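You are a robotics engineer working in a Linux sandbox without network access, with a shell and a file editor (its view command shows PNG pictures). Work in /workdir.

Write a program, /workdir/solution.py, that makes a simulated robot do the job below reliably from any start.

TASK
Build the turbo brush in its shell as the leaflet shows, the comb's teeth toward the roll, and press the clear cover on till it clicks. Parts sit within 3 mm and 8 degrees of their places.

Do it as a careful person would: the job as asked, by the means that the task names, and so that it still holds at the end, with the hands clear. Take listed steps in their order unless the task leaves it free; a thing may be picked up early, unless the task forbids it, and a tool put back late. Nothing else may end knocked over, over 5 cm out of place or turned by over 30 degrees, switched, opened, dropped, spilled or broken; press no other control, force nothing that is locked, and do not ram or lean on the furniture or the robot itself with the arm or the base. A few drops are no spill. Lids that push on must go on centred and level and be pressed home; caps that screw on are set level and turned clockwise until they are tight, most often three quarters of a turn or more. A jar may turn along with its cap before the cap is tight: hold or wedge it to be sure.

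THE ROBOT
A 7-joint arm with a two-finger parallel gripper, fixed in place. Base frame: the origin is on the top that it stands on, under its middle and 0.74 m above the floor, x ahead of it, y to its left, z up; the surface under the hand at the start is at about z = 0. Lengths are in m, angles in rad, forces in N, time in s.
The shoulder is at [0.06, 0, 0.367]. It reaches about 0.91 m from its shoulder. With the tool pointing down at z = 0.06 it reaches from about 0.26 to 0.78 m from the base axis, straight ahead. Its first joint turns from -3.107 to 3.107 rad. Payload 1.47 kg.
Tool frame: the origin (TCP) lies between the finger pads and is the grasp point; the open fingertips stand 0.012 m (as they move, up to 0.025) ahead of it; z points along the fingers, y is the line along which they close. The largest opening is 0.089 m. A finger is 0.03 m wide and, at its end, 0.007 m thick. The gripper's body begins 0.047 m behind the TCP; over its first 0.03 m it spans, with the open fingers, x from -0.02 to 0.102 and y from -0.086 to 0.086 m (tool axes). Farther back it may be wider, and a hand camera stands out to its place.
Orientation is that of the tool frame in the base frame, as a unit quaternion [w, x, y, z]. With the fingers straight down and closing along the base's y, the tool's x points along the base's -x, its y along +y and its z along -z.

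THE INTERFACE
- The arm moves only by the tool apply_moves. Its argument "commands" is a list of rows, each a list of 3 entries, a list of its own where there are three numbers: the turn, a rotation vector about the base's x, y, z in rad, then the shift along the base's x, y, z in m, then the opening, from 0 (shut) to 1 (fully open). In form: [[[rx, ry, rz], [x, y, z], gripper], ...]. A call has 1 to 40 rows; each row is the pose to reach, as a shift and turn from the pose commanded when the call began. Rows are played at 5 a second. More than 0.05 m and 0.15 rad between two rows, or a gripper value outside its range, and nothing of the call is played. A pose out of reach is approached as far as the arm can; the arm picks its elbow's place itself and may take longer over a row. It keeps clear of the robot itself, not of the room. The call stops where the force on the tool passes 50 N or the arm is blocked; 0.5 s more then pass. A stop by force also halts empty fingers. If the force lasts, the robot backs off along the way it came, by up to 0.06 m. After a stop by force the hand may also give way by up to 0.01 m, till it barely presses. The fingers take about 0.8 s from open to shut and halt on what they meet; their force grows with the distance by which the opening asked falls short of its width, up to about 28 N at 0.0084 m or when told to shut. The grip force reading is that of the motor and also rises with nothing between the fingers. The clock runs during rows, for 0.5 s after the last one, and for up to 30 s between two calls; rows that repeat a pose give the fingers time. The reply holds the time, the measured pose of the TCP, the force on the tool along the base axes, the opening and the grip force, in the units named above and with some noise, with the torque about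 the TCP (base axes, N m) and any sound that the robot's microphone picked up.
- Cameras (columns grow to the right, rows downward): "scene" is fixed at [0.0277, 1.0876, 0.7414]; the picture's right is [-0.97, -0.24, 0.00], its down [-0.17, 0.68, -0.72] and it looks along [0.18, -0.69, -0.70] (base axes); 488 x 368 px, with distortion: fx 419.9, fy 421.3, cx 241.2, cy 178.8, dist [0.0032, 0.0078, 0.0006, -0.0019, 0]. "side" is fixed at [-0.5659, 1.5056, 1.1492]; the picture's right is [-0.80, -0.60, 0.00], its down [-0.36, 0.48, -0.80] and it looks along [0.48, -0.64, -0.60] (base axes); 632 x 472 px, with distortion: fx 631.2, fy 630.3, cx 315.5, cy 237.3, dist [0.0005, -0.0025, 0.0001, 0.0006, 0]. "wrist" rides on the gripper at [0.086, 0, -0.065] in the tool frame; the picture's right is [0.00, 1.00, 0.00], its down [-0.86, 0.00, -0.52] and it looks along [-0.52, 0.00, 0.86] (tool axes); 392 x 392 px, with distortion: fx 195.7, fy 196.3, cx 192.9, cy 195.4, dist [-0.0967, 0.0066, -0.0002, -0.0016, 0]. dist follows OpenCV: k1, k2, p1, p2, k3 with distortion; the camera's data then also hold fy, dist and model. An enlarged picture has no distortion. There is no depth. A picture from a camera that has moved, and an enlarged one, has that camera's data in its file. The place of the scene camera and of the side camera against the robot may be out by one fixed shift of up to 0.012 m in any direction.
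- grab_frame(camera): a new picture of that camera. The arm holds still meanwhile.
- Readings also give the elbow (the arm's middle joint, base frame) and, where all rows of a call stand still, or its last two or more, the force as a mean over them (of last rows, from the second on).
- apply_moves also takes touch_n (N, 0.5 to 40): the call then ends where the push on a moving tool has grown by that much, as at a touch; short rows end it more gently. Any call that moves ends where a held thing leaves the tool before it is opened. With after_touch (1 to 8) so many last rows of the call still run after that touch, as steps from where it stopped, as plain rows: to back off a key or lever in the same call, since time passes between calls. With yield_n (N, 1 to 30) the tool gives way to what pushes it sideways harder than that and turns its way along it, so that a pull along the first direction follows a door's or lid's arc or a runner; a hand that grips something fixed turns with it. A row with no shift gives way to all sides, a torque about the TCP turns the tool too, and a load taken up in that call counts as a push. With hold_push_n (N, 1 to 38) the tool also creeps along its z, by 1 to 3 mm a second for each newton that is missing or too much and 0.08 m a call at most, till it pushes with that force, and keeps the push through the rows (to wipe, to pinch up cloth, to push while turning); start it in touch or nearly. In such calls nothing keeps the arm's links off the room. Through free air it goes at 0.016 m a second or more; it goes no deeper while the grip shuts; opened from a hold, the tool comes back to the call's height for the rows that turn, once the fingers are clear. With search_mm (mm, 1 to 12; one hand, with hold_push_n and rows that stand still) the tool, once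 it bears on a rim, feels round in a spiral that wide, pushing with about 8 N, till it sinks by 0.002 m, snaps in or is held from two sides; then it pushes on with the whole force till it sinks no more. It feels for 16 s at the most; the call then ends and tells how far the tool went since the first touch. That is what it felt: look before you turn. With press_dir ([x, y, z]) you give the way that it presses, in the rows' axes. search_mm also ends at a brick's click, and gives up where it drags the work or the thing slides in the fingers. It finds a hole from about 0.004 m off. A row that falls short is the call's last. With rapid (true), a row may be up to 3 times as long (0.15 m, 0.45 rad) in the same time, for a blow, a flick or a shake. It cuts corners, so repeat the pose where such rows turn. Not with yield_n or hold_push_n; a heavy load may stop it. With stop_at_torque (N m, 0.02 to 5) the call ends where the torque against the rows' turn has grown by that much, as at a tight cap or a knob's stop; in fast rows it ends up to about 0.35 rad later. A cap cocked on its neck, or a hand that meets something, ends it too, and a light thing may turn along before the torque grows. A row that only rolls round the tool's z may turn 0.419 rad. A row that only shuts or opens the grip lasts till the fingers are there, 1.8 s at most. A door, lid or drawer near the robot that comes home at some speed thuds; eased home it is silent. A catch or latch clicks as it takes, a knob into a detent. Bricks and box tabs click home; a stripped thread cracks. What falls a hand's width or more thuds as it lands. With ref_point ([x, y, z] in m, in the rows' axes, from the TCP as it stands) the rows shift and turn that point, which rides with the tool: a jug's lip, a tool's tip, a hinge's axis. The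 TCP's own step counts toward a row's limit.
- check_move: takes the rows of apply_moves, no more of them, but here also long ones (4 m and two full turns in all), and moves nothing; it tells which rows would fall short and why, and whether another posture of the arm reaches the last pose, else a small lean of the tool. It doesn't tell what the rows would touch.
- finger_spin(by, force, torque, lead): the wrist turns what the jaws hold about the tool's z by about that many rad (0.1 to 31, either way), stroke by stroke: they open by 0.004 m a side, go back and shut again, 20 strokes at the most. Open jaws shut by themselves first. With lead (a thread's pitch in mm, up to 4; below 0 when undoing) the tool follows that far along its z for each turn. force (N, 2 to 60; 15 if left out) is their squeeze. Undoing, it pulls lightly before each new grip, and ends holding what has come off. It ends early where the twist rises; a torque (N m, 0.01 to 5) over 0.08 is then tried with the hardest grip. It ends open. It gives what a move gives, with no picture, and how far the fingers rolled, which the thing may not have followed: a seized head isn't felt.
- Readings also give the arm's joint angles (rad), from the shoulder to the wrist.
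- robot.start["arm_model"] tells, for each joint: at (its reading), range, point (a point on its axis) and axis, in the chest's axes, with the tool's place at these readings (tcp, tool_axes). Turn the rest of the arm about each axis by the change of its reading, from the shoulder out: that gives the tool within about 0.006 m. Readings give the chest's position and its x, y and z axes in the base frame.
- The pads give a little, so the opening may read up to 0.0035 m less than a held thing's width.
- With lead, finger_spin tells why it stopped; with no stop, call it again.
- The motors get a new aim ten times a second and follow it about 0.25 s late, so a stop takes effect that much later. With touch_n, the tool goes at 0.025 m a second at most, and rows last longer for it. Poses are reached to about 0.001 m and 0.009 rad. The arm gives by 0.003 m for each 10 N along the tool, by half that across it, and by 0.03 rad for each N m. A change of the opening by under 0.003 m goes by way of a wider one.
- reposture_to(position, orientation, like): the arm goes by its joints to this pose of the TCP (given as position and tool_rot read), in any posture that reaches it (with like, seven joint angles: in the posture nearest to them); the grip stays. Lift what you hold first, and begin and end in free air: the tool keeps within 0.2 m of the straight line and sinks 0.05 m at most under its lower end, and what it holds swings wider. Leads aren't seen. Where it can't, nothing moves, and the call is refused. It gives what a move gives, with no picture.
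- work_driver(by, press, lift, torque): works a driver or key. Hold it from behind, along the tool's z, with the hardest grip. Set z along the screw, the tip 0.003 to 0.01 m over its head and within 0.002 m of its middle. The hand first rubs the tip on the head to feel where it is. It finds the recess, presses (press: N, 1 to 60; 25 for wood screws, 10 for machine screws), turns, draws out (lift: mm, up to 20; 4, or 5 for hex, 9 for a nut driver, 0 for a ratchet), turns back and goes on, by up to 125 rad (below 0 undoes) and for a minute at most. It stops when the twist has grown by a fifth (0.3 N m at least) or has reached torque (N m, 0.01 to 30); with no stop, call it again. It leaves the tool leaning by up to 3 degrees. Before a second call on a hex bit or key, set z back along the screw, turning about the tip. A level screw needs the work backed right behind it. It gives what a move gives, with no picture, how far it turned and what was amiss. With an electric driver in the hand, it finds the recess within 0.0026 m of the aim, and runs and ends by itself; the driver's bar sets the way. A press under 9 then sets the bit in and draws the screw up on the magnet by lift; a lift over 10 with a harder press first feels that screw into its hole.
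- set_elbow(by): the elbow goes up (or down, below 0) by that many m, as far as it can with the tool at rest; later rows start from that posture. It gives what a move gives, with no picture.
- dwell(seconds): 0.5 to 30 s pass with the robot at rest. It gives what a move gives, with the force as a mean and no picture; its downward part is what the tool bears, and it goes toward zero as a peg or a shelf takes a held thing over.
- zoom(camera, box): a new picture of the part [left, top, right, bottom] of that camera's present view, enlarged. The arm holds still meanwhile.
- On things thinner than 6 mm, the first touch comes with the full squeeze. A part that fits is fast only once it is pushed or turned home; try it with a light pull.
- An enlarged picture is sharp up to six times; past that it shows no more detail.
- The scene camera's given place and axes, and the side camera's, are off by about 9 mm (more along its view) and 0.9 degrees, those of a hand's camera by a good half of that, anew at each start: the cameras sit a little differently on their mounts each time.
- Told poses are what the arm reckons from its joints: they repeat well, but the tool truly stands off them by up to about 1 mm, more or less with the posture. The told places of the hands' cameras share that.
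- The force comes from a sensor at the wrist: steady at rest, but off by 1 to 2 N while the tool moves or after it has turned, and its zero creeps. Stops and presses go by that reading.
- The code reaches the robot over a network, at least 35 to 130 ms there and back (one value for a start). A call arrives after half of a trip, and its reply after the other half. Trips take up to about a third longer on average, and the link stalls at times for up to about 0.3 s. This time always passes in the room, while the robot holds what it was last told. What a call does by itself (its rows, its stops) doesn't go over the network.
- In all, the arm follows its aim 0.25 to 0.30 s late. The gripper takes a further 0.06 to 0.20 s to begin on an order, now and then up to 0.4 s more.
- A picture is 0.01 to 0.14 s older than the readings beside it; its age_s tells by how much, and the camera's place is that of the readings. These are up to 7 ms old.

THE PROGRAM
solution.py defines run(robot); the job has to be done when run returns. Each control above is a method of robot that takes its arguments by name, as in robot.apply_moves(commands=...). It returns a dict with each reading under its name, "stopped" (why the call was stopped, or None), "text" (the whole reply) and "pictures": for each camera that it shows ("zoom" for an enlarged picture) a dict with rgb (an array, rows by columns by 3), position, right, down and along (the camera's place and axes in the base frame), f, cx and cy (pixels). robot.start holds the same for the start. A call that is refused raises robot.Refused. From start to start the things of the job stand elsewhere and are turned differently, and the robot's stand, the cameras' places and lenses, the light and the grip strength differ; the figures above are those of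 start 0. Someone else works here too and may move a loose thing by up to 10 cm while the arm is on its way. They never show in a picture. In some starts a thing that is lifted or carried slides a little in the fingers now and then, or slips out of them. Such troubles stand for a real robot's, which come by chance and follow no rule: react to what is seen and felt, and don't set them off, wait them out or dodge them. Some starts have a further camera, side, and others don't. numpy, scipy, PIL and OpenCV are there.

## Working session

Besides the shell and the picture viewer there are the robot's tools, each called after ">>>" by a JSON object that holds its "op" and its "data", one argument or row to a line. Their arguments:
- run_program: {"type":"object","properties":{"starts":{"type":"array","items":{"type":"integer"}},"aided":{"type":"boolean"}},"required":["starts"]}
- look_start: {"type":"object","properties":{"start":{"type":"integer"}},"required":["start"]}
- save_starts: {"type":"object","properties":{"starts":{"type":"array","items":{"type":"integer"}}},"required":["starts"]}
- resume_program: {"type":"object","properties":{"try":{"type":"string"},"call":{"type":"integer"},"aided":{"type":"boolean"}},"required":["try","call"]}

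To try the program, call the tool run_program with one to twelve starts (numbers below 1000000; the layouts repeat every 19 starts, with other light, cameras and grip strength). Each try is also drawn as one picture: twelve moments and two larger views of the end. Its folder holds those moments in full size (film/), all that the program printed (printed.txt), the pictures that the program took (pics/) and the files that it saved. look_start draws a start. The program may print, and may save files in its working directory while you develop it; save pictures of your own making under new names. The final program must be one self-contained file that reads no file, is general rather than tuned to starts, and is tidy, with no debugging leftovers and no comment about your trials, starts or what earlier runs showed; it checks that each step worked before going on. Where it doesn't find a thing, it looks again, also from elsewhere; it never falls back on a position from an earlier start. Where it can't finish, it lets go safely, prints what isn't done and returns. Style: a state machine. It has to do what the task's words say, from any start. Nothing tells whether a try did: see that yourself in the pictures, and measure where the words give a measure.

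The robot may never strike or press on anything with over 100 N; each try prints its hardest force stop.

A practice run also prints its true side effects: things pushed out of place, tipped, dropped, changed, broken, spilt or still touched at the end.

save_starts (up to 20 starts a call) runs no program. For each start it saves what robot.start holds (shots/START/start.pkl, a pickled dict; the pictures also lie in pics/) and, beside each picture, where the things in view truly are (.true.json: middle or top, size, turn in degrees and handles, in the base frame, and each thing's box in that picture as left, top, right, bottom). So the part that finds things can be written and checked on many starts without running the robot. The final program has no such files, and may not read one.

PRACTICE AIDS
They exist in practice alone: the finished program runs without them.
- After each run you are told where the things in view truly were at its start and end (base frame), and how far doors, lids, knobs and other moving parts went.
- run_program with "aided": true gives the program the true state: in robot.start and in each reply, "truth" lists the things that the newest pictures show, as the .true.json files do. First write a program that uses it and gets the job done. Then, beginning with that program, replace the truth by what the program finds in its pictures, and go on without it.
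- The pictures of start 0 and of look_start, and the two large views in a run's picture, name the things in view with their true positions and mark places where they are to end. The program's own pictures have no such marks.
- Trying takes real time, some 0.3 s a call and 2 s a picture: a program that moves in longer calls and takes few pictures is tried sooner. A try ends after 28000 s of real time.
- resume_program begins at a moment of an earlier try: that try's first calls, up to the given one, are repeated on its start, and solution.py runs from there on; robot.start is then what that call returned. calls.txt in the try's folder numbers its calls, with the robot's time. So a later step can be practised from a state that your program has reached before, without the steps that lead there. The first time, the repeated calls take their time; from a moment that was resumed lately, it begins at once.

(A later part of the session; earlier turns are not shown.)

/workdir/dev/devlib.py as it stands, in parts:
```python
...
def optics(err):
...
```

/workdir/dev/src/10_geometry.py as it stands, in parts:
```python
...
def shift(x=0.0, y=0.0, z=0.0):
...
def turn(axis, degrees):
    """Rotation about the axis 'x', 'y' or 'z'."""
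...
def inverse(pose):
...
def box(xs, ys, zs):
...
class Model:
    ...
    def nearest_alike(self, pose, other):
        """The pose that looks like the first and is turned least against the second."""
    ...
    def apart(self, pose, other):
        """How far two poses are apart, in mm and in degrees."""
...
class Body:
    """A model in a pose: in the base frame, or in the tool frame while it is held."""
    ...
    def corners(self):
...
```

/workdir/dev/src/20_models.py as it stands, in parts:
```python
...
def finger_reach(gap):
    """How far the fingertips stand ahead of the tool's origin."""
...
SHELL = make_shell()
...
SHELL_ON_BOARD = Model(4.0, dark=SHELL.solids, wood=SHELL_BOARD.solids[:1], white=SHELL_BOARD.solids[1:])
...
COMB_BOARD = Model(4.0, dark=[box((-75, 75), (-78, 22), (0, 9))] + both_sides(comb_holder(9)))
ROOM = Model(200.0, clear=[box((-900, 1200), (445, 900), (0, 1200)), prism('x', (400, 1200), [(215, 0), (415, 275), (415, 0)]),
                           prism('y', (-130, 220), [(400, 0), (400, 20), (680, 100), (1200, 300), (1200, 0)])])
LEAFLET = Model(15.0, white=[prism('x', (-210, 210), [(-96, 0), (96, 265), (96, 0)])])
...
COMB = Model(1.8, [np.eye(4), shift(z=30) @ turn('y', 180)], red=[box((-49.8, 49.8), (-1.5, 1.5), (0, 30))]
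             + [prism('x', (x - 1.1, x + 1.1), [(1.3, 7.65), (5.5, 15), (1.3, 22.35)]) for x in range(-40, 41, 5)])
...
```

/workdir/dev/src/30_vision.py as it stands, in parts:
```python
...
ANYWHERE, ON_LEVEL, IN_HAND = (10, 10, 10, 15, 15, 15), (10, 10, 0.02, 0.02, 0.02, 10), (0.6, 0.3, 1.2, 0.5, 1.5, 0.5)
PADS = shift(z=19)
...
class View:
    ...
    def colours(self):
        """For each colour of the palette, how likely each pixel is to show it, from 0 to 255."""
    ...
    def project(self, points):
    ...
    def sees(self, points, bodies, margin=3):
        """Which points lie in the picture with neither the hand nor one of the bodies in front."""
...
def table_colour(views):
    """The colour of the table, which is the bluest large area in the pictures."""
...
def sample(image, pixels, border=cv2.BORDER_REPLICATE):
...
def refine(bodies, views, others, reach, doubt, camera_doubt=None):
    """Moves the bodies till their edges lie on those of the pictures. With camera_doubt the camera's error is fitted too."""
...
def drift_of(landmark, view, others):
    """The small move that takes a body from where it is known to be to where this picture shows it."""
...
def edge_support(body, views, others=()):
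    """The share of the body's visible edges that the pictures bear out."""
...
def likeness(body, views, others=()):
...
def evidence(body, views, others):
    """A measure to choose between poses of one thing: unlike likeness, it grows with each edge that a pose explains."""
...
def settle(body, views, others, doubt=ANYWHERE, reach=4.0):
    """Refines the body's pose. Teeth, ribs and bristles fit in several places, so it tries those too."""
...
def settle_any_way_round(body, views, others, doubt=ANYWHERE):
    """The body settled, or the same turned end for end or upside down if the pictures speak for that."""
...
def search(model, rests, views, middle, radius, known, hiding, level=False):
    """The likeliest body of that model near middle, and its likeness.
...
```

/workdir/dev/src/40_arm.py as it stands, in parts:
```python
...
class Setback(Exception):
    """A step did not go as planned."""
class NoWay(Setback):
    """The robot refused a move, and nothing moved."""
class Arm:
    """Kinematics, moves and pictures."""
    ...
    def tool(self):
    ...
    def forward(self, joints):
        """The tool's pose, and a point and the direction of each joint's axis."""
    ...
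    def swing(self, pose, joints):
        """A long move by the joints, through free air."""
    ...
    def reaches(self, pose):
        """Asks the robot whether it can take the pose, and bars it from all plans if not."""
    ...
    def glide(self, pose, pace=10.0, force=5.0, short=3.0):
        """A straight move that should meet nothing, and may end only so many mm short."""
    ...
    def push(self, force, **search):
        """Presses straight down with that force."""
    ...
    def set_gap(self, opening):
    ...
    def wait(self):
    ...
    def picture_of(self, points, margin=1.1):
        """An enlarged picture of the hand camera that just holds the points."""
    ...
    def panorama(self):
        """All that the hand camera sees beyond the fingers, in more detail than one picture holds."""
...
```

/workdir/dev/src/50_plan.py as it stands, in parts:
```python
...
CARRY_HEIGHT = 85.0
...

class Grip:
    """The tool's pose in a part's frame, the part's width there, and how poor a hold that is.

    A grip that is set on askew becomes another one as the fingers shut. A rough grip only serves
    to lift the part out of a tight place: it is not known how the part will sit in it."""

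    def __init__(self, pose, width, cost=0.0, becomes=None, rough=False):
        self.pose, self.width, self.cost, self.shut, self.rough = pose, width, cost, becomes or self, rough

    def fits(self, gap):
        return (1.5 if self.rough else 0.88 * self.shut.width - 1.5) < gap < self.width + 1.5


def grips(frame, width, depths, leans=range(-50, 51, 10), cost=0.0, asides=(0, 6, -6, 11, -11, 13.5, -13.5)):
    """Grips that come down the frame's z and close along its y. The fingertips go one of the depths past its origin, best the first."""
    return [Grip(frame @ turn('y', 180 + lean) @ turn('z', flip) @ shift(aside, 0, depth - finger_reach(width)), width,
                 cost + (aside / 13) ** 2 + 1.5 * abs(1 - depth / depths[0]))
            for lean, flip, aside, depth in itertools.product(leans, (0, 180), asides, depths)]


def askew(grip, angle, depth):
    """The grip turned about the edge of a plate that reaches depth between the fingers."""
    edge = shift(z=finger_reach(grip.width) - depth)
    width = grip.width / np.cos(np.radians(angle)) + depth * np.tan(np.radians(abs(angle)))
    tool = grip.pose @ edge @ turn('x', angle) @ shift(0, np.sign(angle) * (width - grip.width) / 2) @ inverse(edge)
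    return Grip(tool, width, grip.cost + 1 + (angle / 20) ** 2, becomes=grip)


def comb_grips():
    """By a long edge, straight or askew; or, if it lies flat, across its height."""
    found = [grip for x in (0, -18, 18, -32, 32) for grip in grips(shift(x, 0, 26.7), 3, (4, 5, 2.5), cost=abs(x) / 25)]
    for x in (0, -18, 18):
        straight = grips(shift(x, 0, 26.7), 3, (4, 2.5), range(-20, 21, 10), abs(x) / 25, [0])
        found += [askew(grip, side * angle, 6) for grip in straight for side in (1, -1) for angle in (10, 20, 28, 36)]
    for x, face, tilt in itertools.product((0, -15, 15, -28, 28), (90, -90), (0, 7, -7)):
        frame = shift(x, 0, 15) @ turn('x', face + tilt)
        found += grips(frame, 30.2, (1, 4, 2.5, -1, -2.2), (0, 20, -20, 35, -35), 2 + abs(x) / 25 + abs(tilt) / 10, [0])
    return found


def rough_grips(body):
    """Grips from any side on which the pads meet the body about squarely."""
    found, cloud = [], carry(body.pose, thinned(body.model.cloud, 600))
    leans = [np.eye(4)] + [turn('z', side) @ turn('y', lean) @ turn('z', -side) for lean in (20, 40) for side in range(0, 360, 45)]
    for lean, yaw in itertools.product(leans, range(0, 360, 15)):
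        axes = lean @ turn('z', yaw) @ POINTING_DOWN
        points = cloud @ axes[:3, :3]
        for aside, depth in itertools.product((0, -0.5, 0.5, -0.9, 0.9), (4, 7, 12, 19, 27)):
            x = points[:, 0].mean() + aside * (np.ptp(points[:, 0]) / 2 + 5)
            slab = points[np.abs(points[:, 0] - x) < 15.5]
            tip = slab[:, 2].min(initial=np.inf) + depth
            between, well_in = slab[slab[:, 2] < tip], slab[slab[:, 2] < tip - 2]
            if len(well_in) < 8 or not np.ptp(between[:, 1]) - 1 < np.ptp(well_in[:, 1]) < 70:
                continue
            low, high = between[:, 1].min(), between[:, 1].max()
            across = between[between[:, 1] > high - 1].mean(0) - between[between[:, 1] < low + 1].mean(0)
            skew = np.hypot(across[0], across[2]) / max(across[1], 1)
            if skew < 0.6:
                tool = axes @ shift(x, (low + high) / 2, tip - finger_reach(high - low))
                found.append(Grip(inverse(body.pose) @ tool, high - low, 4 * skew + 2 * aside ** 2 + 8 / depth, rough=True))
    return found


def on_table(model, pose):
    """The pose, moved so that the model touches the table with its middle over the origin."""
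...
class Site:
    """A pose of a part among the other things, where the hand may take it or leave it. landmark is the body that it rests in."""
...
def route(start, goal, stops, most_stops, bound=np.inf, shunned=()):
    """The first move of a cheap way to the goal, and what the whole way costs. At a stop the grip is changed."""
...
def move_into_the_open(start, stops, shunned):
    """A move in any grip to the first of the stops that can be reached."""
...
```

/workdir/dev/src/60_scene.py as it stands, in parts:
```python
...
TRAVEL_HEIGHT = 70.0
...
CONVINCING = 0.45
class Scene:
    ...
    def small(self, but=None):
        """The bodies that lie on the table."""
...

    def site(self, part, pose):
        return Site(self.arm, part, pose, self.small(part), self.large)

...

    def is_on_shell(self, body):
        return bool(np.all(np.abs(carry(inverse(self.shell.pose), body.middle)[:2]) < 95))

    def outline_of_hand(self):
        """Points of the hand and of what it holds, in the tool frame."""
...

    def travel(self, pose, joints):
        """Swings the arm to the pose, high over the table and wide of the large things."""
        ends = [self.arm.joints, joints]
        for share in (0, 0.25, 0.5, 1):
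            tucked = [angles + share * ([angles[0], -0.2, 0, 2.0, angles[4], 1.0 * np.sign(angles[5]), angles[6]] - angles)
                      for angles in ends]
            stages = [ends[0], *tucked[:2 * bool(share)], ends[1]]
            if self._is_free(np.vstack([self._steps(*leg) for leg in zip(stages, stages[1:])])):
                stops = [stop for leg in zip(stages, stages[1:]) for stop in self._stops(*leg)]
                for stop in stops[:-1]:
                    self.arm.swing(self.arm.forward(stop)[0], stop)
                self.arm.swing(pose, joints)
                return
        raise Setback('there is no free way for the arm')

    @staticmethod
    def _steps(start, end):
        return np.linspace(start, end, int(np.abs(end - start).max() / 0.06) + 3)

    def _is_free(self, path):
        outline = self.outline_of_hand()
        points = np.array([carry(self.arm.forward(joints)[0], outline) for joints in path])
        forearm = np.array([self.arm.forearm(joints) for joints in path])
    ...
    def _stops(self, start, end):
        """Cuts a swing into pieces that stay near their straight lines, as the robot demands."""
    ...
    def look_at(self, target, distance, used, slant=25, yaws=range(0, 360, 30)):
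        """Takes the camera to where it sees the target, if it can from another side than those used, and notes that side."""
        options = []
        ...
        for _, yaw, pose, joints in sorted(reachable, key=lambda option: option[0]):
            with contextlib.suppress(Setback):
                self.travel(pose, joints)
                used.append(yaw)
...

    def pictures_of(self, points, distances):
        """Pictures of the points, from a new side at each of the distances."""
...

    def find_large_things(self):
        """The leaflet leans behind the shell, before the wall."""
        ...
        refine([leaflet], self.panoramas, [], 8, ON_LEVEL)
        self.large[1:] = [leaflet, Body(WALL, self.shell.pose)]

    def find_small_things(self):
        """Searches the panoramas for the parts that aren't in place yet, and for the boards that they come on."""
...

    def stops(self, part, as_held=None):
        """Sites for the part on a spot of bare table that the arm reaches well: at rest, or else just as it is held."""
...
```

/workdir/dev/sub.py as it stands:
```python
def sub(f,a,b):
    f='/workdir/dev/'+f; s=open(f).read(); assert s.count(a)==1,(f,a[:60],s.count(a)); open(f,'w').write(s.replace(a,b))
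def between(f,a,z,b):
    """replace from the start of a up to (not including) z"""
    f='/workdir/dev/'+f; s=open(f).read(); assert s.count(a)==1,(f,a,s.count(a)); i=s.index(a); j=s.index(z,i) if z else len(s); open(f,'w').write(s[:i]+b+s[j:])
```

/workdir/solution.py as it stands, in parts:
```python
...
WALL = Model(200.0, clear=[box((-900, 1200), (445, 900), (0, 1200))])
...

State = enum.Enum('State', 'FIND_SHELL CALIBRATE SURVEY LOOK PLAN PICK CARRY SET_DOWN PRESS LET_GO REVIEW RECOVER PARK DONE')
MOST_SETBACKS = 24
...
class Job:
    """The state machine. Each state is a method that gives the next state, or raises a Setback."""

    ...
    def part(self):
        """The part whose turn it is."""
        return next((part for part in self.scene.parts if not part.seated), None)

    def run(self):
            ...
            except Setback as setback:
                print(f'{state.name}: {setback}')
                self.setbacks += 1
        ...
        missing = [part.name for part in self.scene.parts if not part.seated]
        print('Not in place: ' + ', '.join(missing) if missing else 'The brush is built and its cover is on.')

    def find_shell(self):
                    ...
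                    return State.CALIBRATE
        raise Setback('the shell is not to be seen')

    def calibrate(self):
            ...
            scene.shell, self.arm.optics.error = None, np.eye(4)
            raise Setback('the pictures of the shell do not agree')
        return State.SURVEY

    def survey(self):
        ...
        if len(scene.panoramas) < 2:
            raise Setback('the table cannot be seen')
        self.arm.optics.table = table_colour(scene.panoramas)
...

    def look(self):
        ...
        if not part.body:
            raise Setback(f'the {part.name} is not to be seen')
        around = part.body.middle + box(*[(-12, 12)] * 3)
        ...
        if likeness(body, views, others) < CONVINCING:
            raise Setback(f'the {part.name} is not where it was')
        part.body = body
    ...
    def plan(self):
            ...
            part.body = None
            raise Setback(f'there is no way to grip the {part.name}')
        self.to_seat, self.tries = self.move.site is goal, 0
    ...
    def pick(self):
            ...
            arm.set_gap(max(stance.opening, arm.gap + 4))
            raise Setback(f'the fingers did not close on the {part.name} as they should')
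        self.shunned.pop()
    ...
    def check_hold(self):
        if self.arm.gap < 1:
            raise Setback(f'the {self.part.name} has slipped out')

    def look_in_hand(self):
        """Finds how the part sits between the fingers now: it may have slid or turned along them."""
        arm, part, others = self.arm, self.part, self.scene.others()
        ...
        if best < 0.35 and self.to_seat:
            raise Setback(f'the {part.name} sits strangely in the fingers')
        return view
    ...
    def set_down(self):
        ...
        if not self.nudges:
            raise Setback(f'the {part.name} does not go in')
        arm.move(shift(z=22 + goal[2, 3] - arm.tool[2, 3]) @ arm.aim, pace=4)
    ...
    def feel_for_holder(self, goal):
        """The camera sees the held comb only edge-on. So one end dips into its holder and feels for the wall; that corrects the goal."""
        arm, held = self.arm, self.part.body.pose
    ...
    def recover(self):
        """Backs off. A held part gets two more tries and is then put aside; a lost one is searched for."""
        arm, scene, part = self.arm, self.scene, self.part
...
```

```bash
cd /workdir/dev; python - <<'E'
from sub import *
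P,S='src/50_plan.py','src/60_scene.py'
between(P,"class Grip:","def askew",'''class Grip:
    """The tool's pose in a part's frame, the part's width there, and how poor a hold that is.

    For a shallow grip the fingers feel some mm further for the ground. One that is set on askew
    becomes another grip as the fingers shut. A rough one only serves to lift the part out of a
    tight place: it is not known how the part will sit in it."""

    def __init__(self, pose, width, cost=0.0, feel=0.0, becomes=None, rough=False):
        self.pose, self.width, self.cost, self.feel, self.shut, self.rough = pose, width, cost, feel, becomes or self, rough

    def fits(self, gap):
        return (1.5 if self.rough else 0.88 * self.shut.width - 1.5) < gap < self.width + 1.5


def grips(frame, width, depths, leans=range(-50, 51, 10), cost=0.0, asides=(0, 6, -6, 11, -11, 13.5, -13.5), feel=0.0):
    """Grips that come down the frame's z and close along its y. The fingertips go one of the depths past its origin, best the first."""
    return [Grip(frame @ turn('y', 180 + lean) @ turn('z', flip) @ shift(aside, 0, depth - finger_reach(width)), width,
                 cost + (aside / 13) ** 2 + 1.5 * abs(1 - depth / depths[0]), feel)
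            for lean, flip, aside, depth in itertools.product(leans, (0, 180), asides, depths)]


''')
between(P,"    for x, face, tilt in itertools","    return found","""    for x, face, tilt in itertools.product((0, -15, 15, -28, 28), (90, -90), (0, 15, -15)):
        frame = shift(x, 0, 15) @ turn('x', face + tilt) @ shift(z=1.5 - 15 * np.sin(np.radians(abs(tilt))))
        for leans, asides in ([0], [0]), ((15, -15, 30, -30), (13.5, -13.5)):
            found += grips(frame, 30.2, (4, 2.3, 1.2), leans, 2 + abs(x) / 25 + abs(tilt) / 30, asides, feel=2.0)
""")
sub(P,"(4, 7, 12, 19, 27)):","(2.2, 4, 7, 12, 19, 27)):")
sub(P,"slab[slab[:, 2] < tip - 2]","slab[slab[:, 2] < tip - 1.2]")
sub(P,"if len(well_in) < 8 or not np.ptp(between[:, 1]) - 1 <","if len(well_in) < 8 or not np.ptp(between[:, 1]) - 0.7 <")
sub(P,"4 * skew + 2 * aside ** 2 + 8 / depth, rough=True))","4 * skew + 2 * aside ** 2 + 12 / depth, 1.5, rough=True))")

between(S,"    def site(self, part, pose):","    def is_on_shell",'''    def site(self, part, pose, landmark=None):
        return Site(self.arm, part, pose, self.small(part), self.large, landmark)

    def seat(self, part):
        return self.shell.pose @ part.seat

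''')
between(S,"    def travel(self","    @staticmethod",'''    def travel(self, pose, joints):
        """Swings the arm to the pose, well over the table and wide of the large things."""
        for share in (0, 0.06, 0.13, 0.25, 0.5, 1):
            ends = [self.arm.joints, joints]
            tucked = [angles + share * ([angles[0], -0.2, 0, 2.0, angles[4], 1.0 * np.sign(angles[5]), angles[6]] - angles)
                      for angles in ends]
            stages = [ends[0], *tucked[:2 * bool(share)], ends[1]]
            if self._is_free(np.vstack([self._steps(*leg) for leg in zip(stages, stages[1:])])):
                with contextlib.suppress(NoWay):
                    for stop in [stop for leg in zip(stages, stages[1:]) for stop in self._stops(*leg)][:-1]:
                        self.arm.swing(self.arm.forward(stop)[0], stop)
                    self.arm.swing(pose, joints)
                    return
        self.arm.barred.append(pose)
        raise NoWay('there is no free way for the arm')

''')
sub(S,"            with contextlib.suppress(Setback):\n                self.travel","            with contextlib.suppress(NoWay):\n                self.travel")
between(S,"    def pictures_of(self","    def find_large_things",'''    def pictures_of(self, points, distances, used):
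        """Pictures of the points, from a new side at each of the distances."""
        middle = (points.min(0) + points.max(0)) / 2
        return [self.arm.picture_of(points) for distance in distances if self.look_at(middle, distance, used)]

    def register(self, views):
        """Corrects the places of the pictures by what they show of the shell."""
        for view in views:
            back = inverse(drift_of(self.shell, view, self.others()))
            view.told, view.tool = back @ view.told, back @ view.tool

''')
sub(S,"[leaflet, Body(WALL, self.shell.pose)]","[leaflet, Body(ROOM, self.shell.pose)]")
between(S,"    def stops(self, part",None,'''    def bare_spot(self, part):
        """A pose on the table, well inside its edges, where there is room for the part and the arm reaches it well."""
        spots = carry(self.shell.pose, box(range(-450, 451, 10), range(-270, 221, 10), [0]))
        bare, seen = np.zeros(len(spots)), np.full(len(spots), 0.2)
        for view in self.panoramas:
            visible = view.sees(spots, self.large[:1])
            bare += visible * sample(view.colours['table'], view.project(spots[None])[0])[0] / 255
            seen += visible
        was_taken = KDTree(np.vstack([spots[bare / seen < 0.35], self.shell.middle])).query(spots)[0]
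        room = np.min([was_taken] + [body.distance(spots + (0, 0, 5)) for body in self.small(part) + self.large[1:]], axis=0)
        room -= 0.8 * part.model.radius
        inside = np.all(np.abs(carry(inverse(self.shell.pose), spots)[:, :2]) < (390, 215), axis=1)
        awkward = np.abs(np.linalg.norm(spots[:, :2] - self.arm.pivots[1, :2], axis=1) - 530)
        best = spots[np.argmax(np.minimum(room, 70) / 20 - 10 * (room < 10) + 5 * inside - (awkward / 130) ** 2)]
        return shift(*best) @ turn('z', np.degrees(np.arctan2(*(best - self.arm.pivots[1])[1::-1])))

    def table_sites(self, part, rests):
        spot = self.bare_spot(part)
        return [self.site(part, spot @ turn('z', yaw) @ rest) for rest in rests for yaw in (45, 135, 225, 315)]

    def stops(self, part):
        """Sites where the part can wait for another grip. The comb waits flat on the holders of its board, where its edges are free."""
        if part.model is COMB:
            return [self.site(part, board.pose @ shift(z=23.5) @ turn('x', face) @ shift(z=-15), board)
                    for board in self.boards if board.model is COMB_BOARD for face in (90, -90)]
        return self.table_sites(part, part.stable)

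    def dumps(self, part, pose):
        """Sites in the open for a part that stays about as it is in that pose."""
        return self.table_sites(part, [on_table(part.model, pose), *part.stable])
''')
E
cat > src/70_job.py <<'E'


# ---------------------------------------------------------------------------------------------
# The job
# ---------------------------------------------------------------------------------------------

State = enum.Enum('State', 'FIND_SHELL CALIBRATE SURVEY LOOK PLAN PICK CARRY SET_DOWN PRESS LET_GO REVIEW RECOVER PARK DONE')
MOST_SETBACKS = 30
MOST_PICKS = 14
PRESSES = (15, 25, 35)
NUDGES = ((0, 0), (0.5, 0), (-0.5, 0), (0, 0.6), (0, -0.6), (1, 0), (-1, 0), (0, 1.2), (0, -1.2), (1.6, 0), (-1.6, 0))


class Job:
    """The state machine. Each state is a method that gives the next state, or raises a Setback."""

    def __init__(self, robot):
        self.arm = Arm(robot)
        self.scene = Scene(self.arm)
        self.cover = self.scene.parts[-1]
        self.shell_views, self.sides_used, self.shunned, self.nudges = [], [], [], []
        self.move = self.stance = None
        self.to_seat, self.reviewed, self.press_again = False, True, False
        self.setbacks, self.tries, self.presses, self.picks = 0, 0, 0, collections.Counter()

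    @property
    def part(self):
        """The part whose turn it is."""
        return next((part for part in self.scene.parts if not part.seated), None)

    def run(self):
        state = State.FIND_SHELL
        while state is not State.DONE:
            try:
                state = getattr(self, state.name.lower())()
            except Setback as setback:
                print(f'{state.name}: {setback}')
                self.setbacks += 1
                state = State.RECOVER if self.setbacks < MOST_SETBACKS + 8 else State.DONE
        missing = [part.name for part in self.scene.parts if not part.seated]
        print('Not in place: ' + ', '.join(missing) if missing else 'The brush is built and its cover is on.')

    def find_shell(self):
        arm, scene = self.arm, self.scene
        ahead = np.degrees(np.arctan2(arm.tool[1, 3], arm.tool[0, 3]))
        arm.move(shift(z=max(0, 370 - arm.tool[2, 3])) @ arm.tool)
        for bearing in sorted(range(-80, 81, 40), key=lambda bearing: abs(bearing - ahead)):
            target = carry(turn('z', bearing), (450, 0, 0))
            if scene.look_at(target, 480, [], slant=20, yaws=(bearing - 25, bearing + 25)):
                views = [arm.panorama()]
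                arm.optics.table = table_colour(views)
                shell, _ = search(SHELL_ON_BOARD, [np.eye(4)], views, target, 450, scene.large[:1], scene.large[:1], level=True)
                if shell and likeness(settle(Body(shell.model, shell.pose), views, scene.large[:1], reach=8), views, scene.large[:1]) > 0.53:
                    scene.shell, self.shell_views = shell, views
                    scene.large[1:] = [Body(LEAFLET, shell.pose @ shift(x, 315)) for x in (-60, 60)] + [Body(ROOM, shell.pose)]
                    return State.CALIBRATE
        raise Setback('the shell is not to be seen')

    def calibrate(self):
        """Fits the shell's place and the hand camera's true place together, in pictures from near and far."""
        scene, shell = self.scene, self.scene.shell
        close = scene.pictures_of(shell.corners, (330, 230, 330, 230, 230), [])
        self.fit_camera(close, (20, 8, 3))
        if len(close) < 3 or edge_support(shell, close) < 0.5:
            scene.shell, self.arm.optics.error = None, np.eye(4)
            raise Setback('the pictures of the shell do not agree')
        self.take_panoramas()
        self.fit_camera(scene.panoramas, (8, 3))
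        scene.find_large_things()
        scene.find_small_things()
        return State.LOOK

    def fit_camera(self, views, reaches):
        self.shell_views += views
        for reach in reaches:
            refine([self.scene.shell], self.shell_views, self.scene.large[:1], reach, (8, 8, 0.02, 0.02, 0.02, 2), (4, 4, 10, 1, 1, 1))

    def take_panoramas(self):
        """Pictures along the table, each time from other places."""
        scene = self.scene
        scene.panoramas, across = [], 20 - 130 * np.sin(len(self.sides_used) / 2)
        for x in (-240, -80, 80, 240):
            used = self.sides_used[-1:] + self.sides_used[-4:-3]
            if scene.look_at(carry(scene.shell.pose, (x, across, 0)), 450, used, slant=10):
                scene.panoramas.append(self.arm.panorama())
            self.sides_used += used[-1:]
        if len(scene.panoramas) < 2:
            raise Setback('the table cannot be seen')
        self.arm.optics.table = table_colour(scene.panoramas)

    def survey(self):
        self.take_panoramas()
        self.scene.find_small_things()
        return State.LOOK

    def look(self):
        """Finds the part's exact pose in close pictures from two sides, or from four if those leave doubt."""
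        scene, part = self.scene, self.part
        if not part.body:
            raise Setback(f'the {part.name} is not to be seen')
        if not self.reviewed and not scene.is_on_shell(part.body):
            return State.REVIEW
        body, part.body = part.body, None
        views, used, others = [], [], scene.others()
        for distances in (220, 220), (250, 250):
            more = scene.pictures_of(np.vstack([body.corners, body.middle + box(*[(-24, 24)] * 3)]), distances, used)
            if scene.is_on_shell(body):
                scene.register(more)
            views += more
            body = locate(body, part.rests, views, others)
            if likeness(body, views, others) > 0.6:
                break
        if likeness(body, views, others) < CONVINCING:
            raise Setback(f'the {part.name} is not where it was')
        part.body = Body(part.model, shift(z=max(0, -body.corners[:, 2].min())) @ body.pose)
        beside = [other for other in scene.site(part, body.pose).beside if other is not scene.shell]
        refine(beside, views, [body, scene.shell], 2.5, (1, 1, 0.3, 0.2, 0.2, 1))
        if not self.is_in_place(part) or part is self.cover and 'snap' not in self.arm.heard and self.presses < len(PRESSES):
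            return State.PLAN
        part.seated, self.shunned = True, []
        if self.part is self.cover:
            self.reviewed, self.arm.heard = False, ''
        return State.LOOK if self.part else State.PARK

    def is_in_place(self, part, tolerance=2.2):
        distance, angle = part.model.apart(part.body.pose, self.scene.seat(part))
        return distance < tolerance and angle < 5

    def plan(self):
        scene, part = self.scene, self.part
        self.picks[part.name] += 1
        if self.picks[part.name] > MOST_PICKS:
            return State.PARK
        self.press_again = part is self.cover and self.is_in_place(part, 4.5) and self.presses < len(PRESSES)
        for _ in range(12):
            move = self.choose_move()
            if not move:
                break
            ends = move.pick, move.site.stance(move.grip.shut)
            if all(self.arm.reaches(pose) for stance in ends for pose in (stance.tool, stance.loaded.hover, stance.empty.hover)):
                self.move, self.to_seat, self.tries = move, move.site.landmark is scene.shell, 0
                return State.PICK
        raise Setback(f'there is no way to grip the {part.name}')

    def choose_move(self):
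        """Toward the part's seat if there is a way, else out into the open; if it can be, not in a grip that has failed."""
        scene, part = self.scene, self.part
        start, stops = scene.site(part, part.body.pose), scene.stops(part)
        goal = scene.site(part, shift(z=part.release) @ scene.seat(part), scene.shell)
        for shunned in (self.shunned, [])[:1 + bool(self.shunned)]:
            move = (route(start, goal, stops, 1, shunned=shunned)[0] or route(start, goal, stops, 2, shunned=shunned)[0]
                    or move_into_the_open(start, scene.dumps(part, start.pose), shunned))
            if move:
                return move
        return None

    def pick(self):
        arm, scene, part, stance, grip = self.arm, self.scene, self.part, self.move.pick, self.move.grip
        body, others = part.body, scene.others(part)
        on_body = inverse(body.pose) @ stance.tool
        arm.set_gap(stance.opening)
        self.shunned.append(stance.tool)
        scene.travel(stance.empty.hover, stance.empty.joints)
        arm.glide(stance.empty.near)
        view = arm.picture_of(body.corners, 1.5)
        refine([body], [view], others, 1.5, (0.4, 0.4, 0.3, 0.5, 0.5, 0.5))
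        if edge_support(body, [view], others) < 0.5:
            refine([body], [view], others, 4.0, (0.8, 0.8, 0.4, 0.5, 0.5, 0.5))
        if edge_support(body, [view], others) < 0.4:
            raise Setback(f'the {part.name} is no longer where it was')
        target = arm.tool @ inverse(view.tool) @ body.pose @ on_body
        arm.glide(target, pace=5, short=1.8)
        if grip.feel:
            arm.move(target @ shift(z=grip.feel), pace=0.5, touch_n=2)
        arm.set_gap(0)
        if not grip.fits(arm.gap):
            arm.set_gap(max(stance.opening, arm.gap + 4))
            raise Setback(f'the fingers did not close on the {part.name} as they should')
        across, _, along = carry(inverse(arm.tool), target[:3, 3])
        part.body = Body(part.model, shift(across, 0, along) @ inverse(grip.shut.pose), held=True)
        if self.press_again:
            self.stance = stance
            return State.PRESS
        arm.glide(shift(z=25) @ target, pace=5, force=12)
        self.check_hold()
        self.shunned.pop()
        arm.glide(stance.loaded.hover, force=12)
        return State.CARRY

    def check_hold(self):
        if self.arm.gap < 1:
            raise Setback(f'the {self.part.name} has slipped out')

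    def look_in_hand(self):
        """Finds how the part sits between the fingers now: it may have slid or turned along them."""
        arm, part, others = self.arm, self.part, self.scene.others()
        view = arm.picture_of(carry(arm.tool, part.body.corners), 1.3)
        self.check_hold()
        before, best = part.body.pose, 0.0
        for slide, angle in [(0, 0), (2.5, 0), (5, 0)] + [(0, side * angle) for angle in (5, 11, 18, 27, 38) for side in (-1, 1)]:
            if best < 0.5 or abs(angle) < 10 and part.model is not COMB:
                trial = Body(part.model, shift(z=slide) @ PADS @ turn('y', angle) @ inverse(PADS) @ before, held=True)
                refine([trial], [view], others, 2.5, IN_HAND)
                score = edge_support(trial, [view], others)
                if score > max(best + 0.05, 0.35):
                    part.body, best = trial, score
        if not best and self.to_seat:
            raise Setback(f'the {part.name} sits strangely in the fingers')
        return view

    def stance_for_load(self, site):
        """The stance at the site for the part as it is held now, or None."""
        grip = Grip(inverse(self.part.body.pose), min(self.move.grip.shut.width, self.arm.gap + 0.5))
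        return site.stance(grip, 0) or site.stance(grip, -0.8) or site.stance(grip, -2)

    def carry(self):
        self.look_in_hand()
        self.stance = self.stance_for_load(self.move.site)
        if not self.stance:
            raise Setback(f'the {self.part.name} cannot be set down there as it is held')
        self.scene.travel(self.stance.loaded.hover, self.stance.loaded.joints)
        self.check_hold()
        self.arm.glide(shift(z=22) @ self.stance.tool)
        self.nudges = list(NUDGES)
        return State.SET_DOWN

    def set_down(self):
        """Lowers the part by what one picture shows of it and of its place. Where it catches, it is tried a little aside."""
        arm, part, place, landmark = self.arm, self.part, self.stance.place, self.move.site.landmark
        view = self.look_in_hand()
        drift = arm.tool @ inverse(view.tool) @ drift_of(landmark, view, [part.body] + self.scene.small()) if landmark else np.eye(4)
        nudge = shift(*place[:3, 0] * self.nudges[0][0] + np.cross((0, 0, 1), place[:3, 0]) * self.nudges.pop(0)[1])
        goal = nudge @ drift @ part.model.nearest_alike(place, arm.tool @ part.body.pose) @ inverse(part.body.pose)
        if not self.to_seat:
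            arm.move(shift(z=16) @ goal, shift(z=-8) @ goal, pace=2, touch_n=2.5)
            self.check_hold()
            return State.LET_GO
        if part.model is COMB:
            goal = self.feel_for_holder(goal)
        else:
            arm.glide(shift(z=19) @ goal, pace=3)
        arm.move(shift(z=0 if part.release else -2) @ goal, pace=2, touch_n=3)
        self.check_hold()
        if part is self.cover and arm.tool[2, 3] - goal[2, 3] < 4:
            return State.PRESS
        if arm.tool[2, 3] - goal[2, 3] < 2:
            self.look_in_hand()
            distance, angle = part.model.apart(arm.tool @ part.body.pose, drift @ place)
            if distance < 2 and angle < 4:
                return State.LET_GO
        if not self.nudges:
            self.tries += 1
            raise Setback(f'the {part.name} does not go in')
        arm.move(shift(z=22 + goal[2, 3] - arm.tool[2, 3]) @ arm.aim, pace=4)
        return State.SET_DOWN

    def feel_for_holder(self, goal):
        """The camera sees the held comb only edge-on. So one end dips into its holder and feels for the wall; that corrects the goal."""
        arm, held = self.arm, self.part.body.pose
        side = np.sign(held[0, 0])
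        corner = goal @ held @ shift(49.8 * side)

        def dipped(outward, up, angle=6):
            return corner @ shift(side * outward, 0, up) @ turn('y', side * angle) @ inverse(corner) @ goal

        arm.glide(dipped(-2.5, 19), pace=3)
        if not arm.move(dipped(-2.5, 7), pace=2, touch_n=3) and arm.move(dipped(3.5, 7), pace=0.7, touch_n=2):
            outward = side * corner[:3, 0] @ (arm.tool - dipped(0, 7))[:3, 3]
            goal = dipped(outward, 0, 0)
            arm.move(shift(z=6) @ goal, pace=1, touch_n=3)
        return goal

    def press(self):
        self.arm.push(PRESSES[self.presses % len(PRESSES)])
        self.presses += 1
        return State.LET_GO

    def let_go(self):
        arm, part, stance = self.arm, self.part, self.stance
        correction, lies = arm.tool @ inverse(stance.tool), arm.tool @ part.body.pose
        arm.set_gap(max(stance.opening, arm.gap + 3.5))
        part.body = Body(part.model, shift(z=-part.release) @ stance.place if self.to_seat else lies)
        arm.move(correction @ stance.empty.near, pace=5)
        arm.move(stance.empty.hover)
        return State.LOOK

    def review(self):
        """Makes sure that the parts in the shell still sit in their places: after a mishap, and before the cover goes on."""
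        scene, seated = self.scene, [part for part in self.scene.parts if part.seated]
        views = scene.pictures_of(carry(scene.shell.pose, SHELL.corners), (230, 230, 230) if seated else (), [])
        scene.register(views)
        for part in seated:
            refine([part.body], views, scene.others(part), 2.5, (1, 1, 1, 3, 3, 3))
            part.seated = self.is_in_place(part) and likeness(part.body, views, scene.others(part)) > 0.35
        self.reviewed = True
        return State.LOOK

    def recover(self):
        """Backs off. A held part gets two more tries and is then put aside; a lost one is searched for."""
        arm, scene, part = self.arm, self.scene, self.part
        if not scene.shell:
            return State.FIND_SHELL if self.setbacks < 3 else State.PARK
        if part and part.body and part.body.held:
            self.reviewed = False
            arm.wait()
            part.body = part.body if arm.gap > 1 else None
        holding = part and part.body and part.body.held
        self.back_off(along_fingers=not holding)
        if not holding:
            if not part or self.setbacks >= MOST_SETBACKS:
                return State.PARK
            return State.LOOK if part.body else State.SURVEY
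        self.tries += 1
        if self.tries <= 2 and self.setbacks < MOST_SETBACKS:
            return State.CARRY
        site = next(filter(self.stance_for_load, scene.dumps(part, arm.tool @ part.body.pose)), None)
        if site and self.tries <= 5:
            self.move, self.to_seat = self.move._replace(site=site), False
            return State.CARRY
        arm.move(shift(z=-arm.tool[2, 3]) @ arm.tool, pace=5, touch_n=3)
        arm.set_gap(arm.gap + 10)
        part.body = None
        return State.RECOVER

    def back_off(self, along_fingers):
        arm = self.arm
        if along_fingers and carry(arm.tool, self.scene.outline_of_hand())[:, 2].min() < TRAVEL_HEIGHT:
            arm.move(arm.tool @ shift(z=-30), pace=5, touch_n=15)
        rise = CARRY_HEIGHT - carry(arm.tool, self.scene.outline_of_hand())[:, 2].min()
        if rise > 0:
            arm.move(shift(z=rise) @ arm.tool, pace=5, touch_n=15)

    def park(self):
        self.back_off(along_fingers=True)
        self.arm.move(self.arm.tool @ shift(z=-60), touch_n=15)
        return State.DONE


def run(robot):
    Job(robot).run()
E
cat >> src/30_vision.py <<'E'


def locate(expected, rests, views, others):
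    """The body as close pictures show it, at or near the place where it is expected."""
    body = settle_any_way_round(expected, views, others)
    if views and likeness(body, views, others) < 0.6:
        found, _ = search(body.model, rests, views, body.middle, 50, others, [])
        body = max(filter(None, (body, found)), key=lambda option: evidence(option, views, others))
    return body
E
cat t_plan.py
```

```text
from devlib import *
KEY={'first bearing block':'block1','second bearing block':'block2','comb':'comb','brush roll':'roll','gear':'gear','turbine':'turbine','hose neck':'neck','cover':'cover'}
def desc(site,g):
    s=site.stance(g); return f'lean {np.degrees(np.arccos(-s.tool[2,2])):.0f} c{s.cost:.1f} op{(s.opening-g.width)/2:.1f} q5 {s.empty.joints[4]:.1f}'
def stops_for(arm,part,S,small,large):
    g=carry(S,[(x,y,0) for x in range(-340,380,20) for y in range(-260,220,20)]); r=np.hypot(g[:,0]-60,g[:,1])
    room=np.min([b.distance(g+(0,0,5)) for b in small+large]+[large[0].distance(g+(0,0,80))],0)
    ok=(room>part.model.radius+ (25 if part.model.radius<80 else -10))&(r>260)&(r<640); g=g[ok]; c=np.abs(r[ok]-450)/100-np.minimum(room[ok],120)/40
    if not len(g): return []
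    p=g[np.argmin(c)]; a=np.degrees(np.arctan2(p[1],p[0]-60))
    return [Site(arm,part,shift(*p)@turn('z',a+y)@rest,small,large) for rest in part.stable for y in range(45,360,90)]
if __name__=='__main__':
  for n in map(int,sys.argv[1:]):
    W=world(n); arm=fakearm(n); S=W['shell'].pose; large=[W['stand'],W['leaflet'],Body(WALL,S)]; out=f'== {n}\n'
    for part in make_parts()[:int(__import__("os").environ.get("K",8))]:
        k=KEY[part.name]; t0=time.time(); line=f'  {k:8s} r{np.hypot(*(W[k].middle[:2]-(60,0))):.0f}'
        for leg in range(4):
            small=[b for j,b in W.items() if j not in (k,'stand','leaflet')]
            a=Site(arm,part,W[k].pose,small,large); g=Site(arm,part,shift(z=part.release)@S@part.seat,small,large)
            m=next_move(a,g,stops_for(arm,part,S,small,large),[])
            if not m: line+=f' NONE pick {sum(x is not None for x in a.stances.values())} place {sum(x is not None for x in g.stances.values())}'; break
            line+=f' | w{m.grip.width:.0f} g{m.grip.cost:.1f} [{desc(a,m.grip)}] -> {"seat" if m.site is g else "STOP"} [{desc(m.site,m.grip)}]'
            W[k].pose=m.site.pose
            if m.site is g: break
        W[k].pose=S@part.seat; out+=line+f' {time.time()-t0:.1f}s\n'
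    print(out,end='',flush=True)
```

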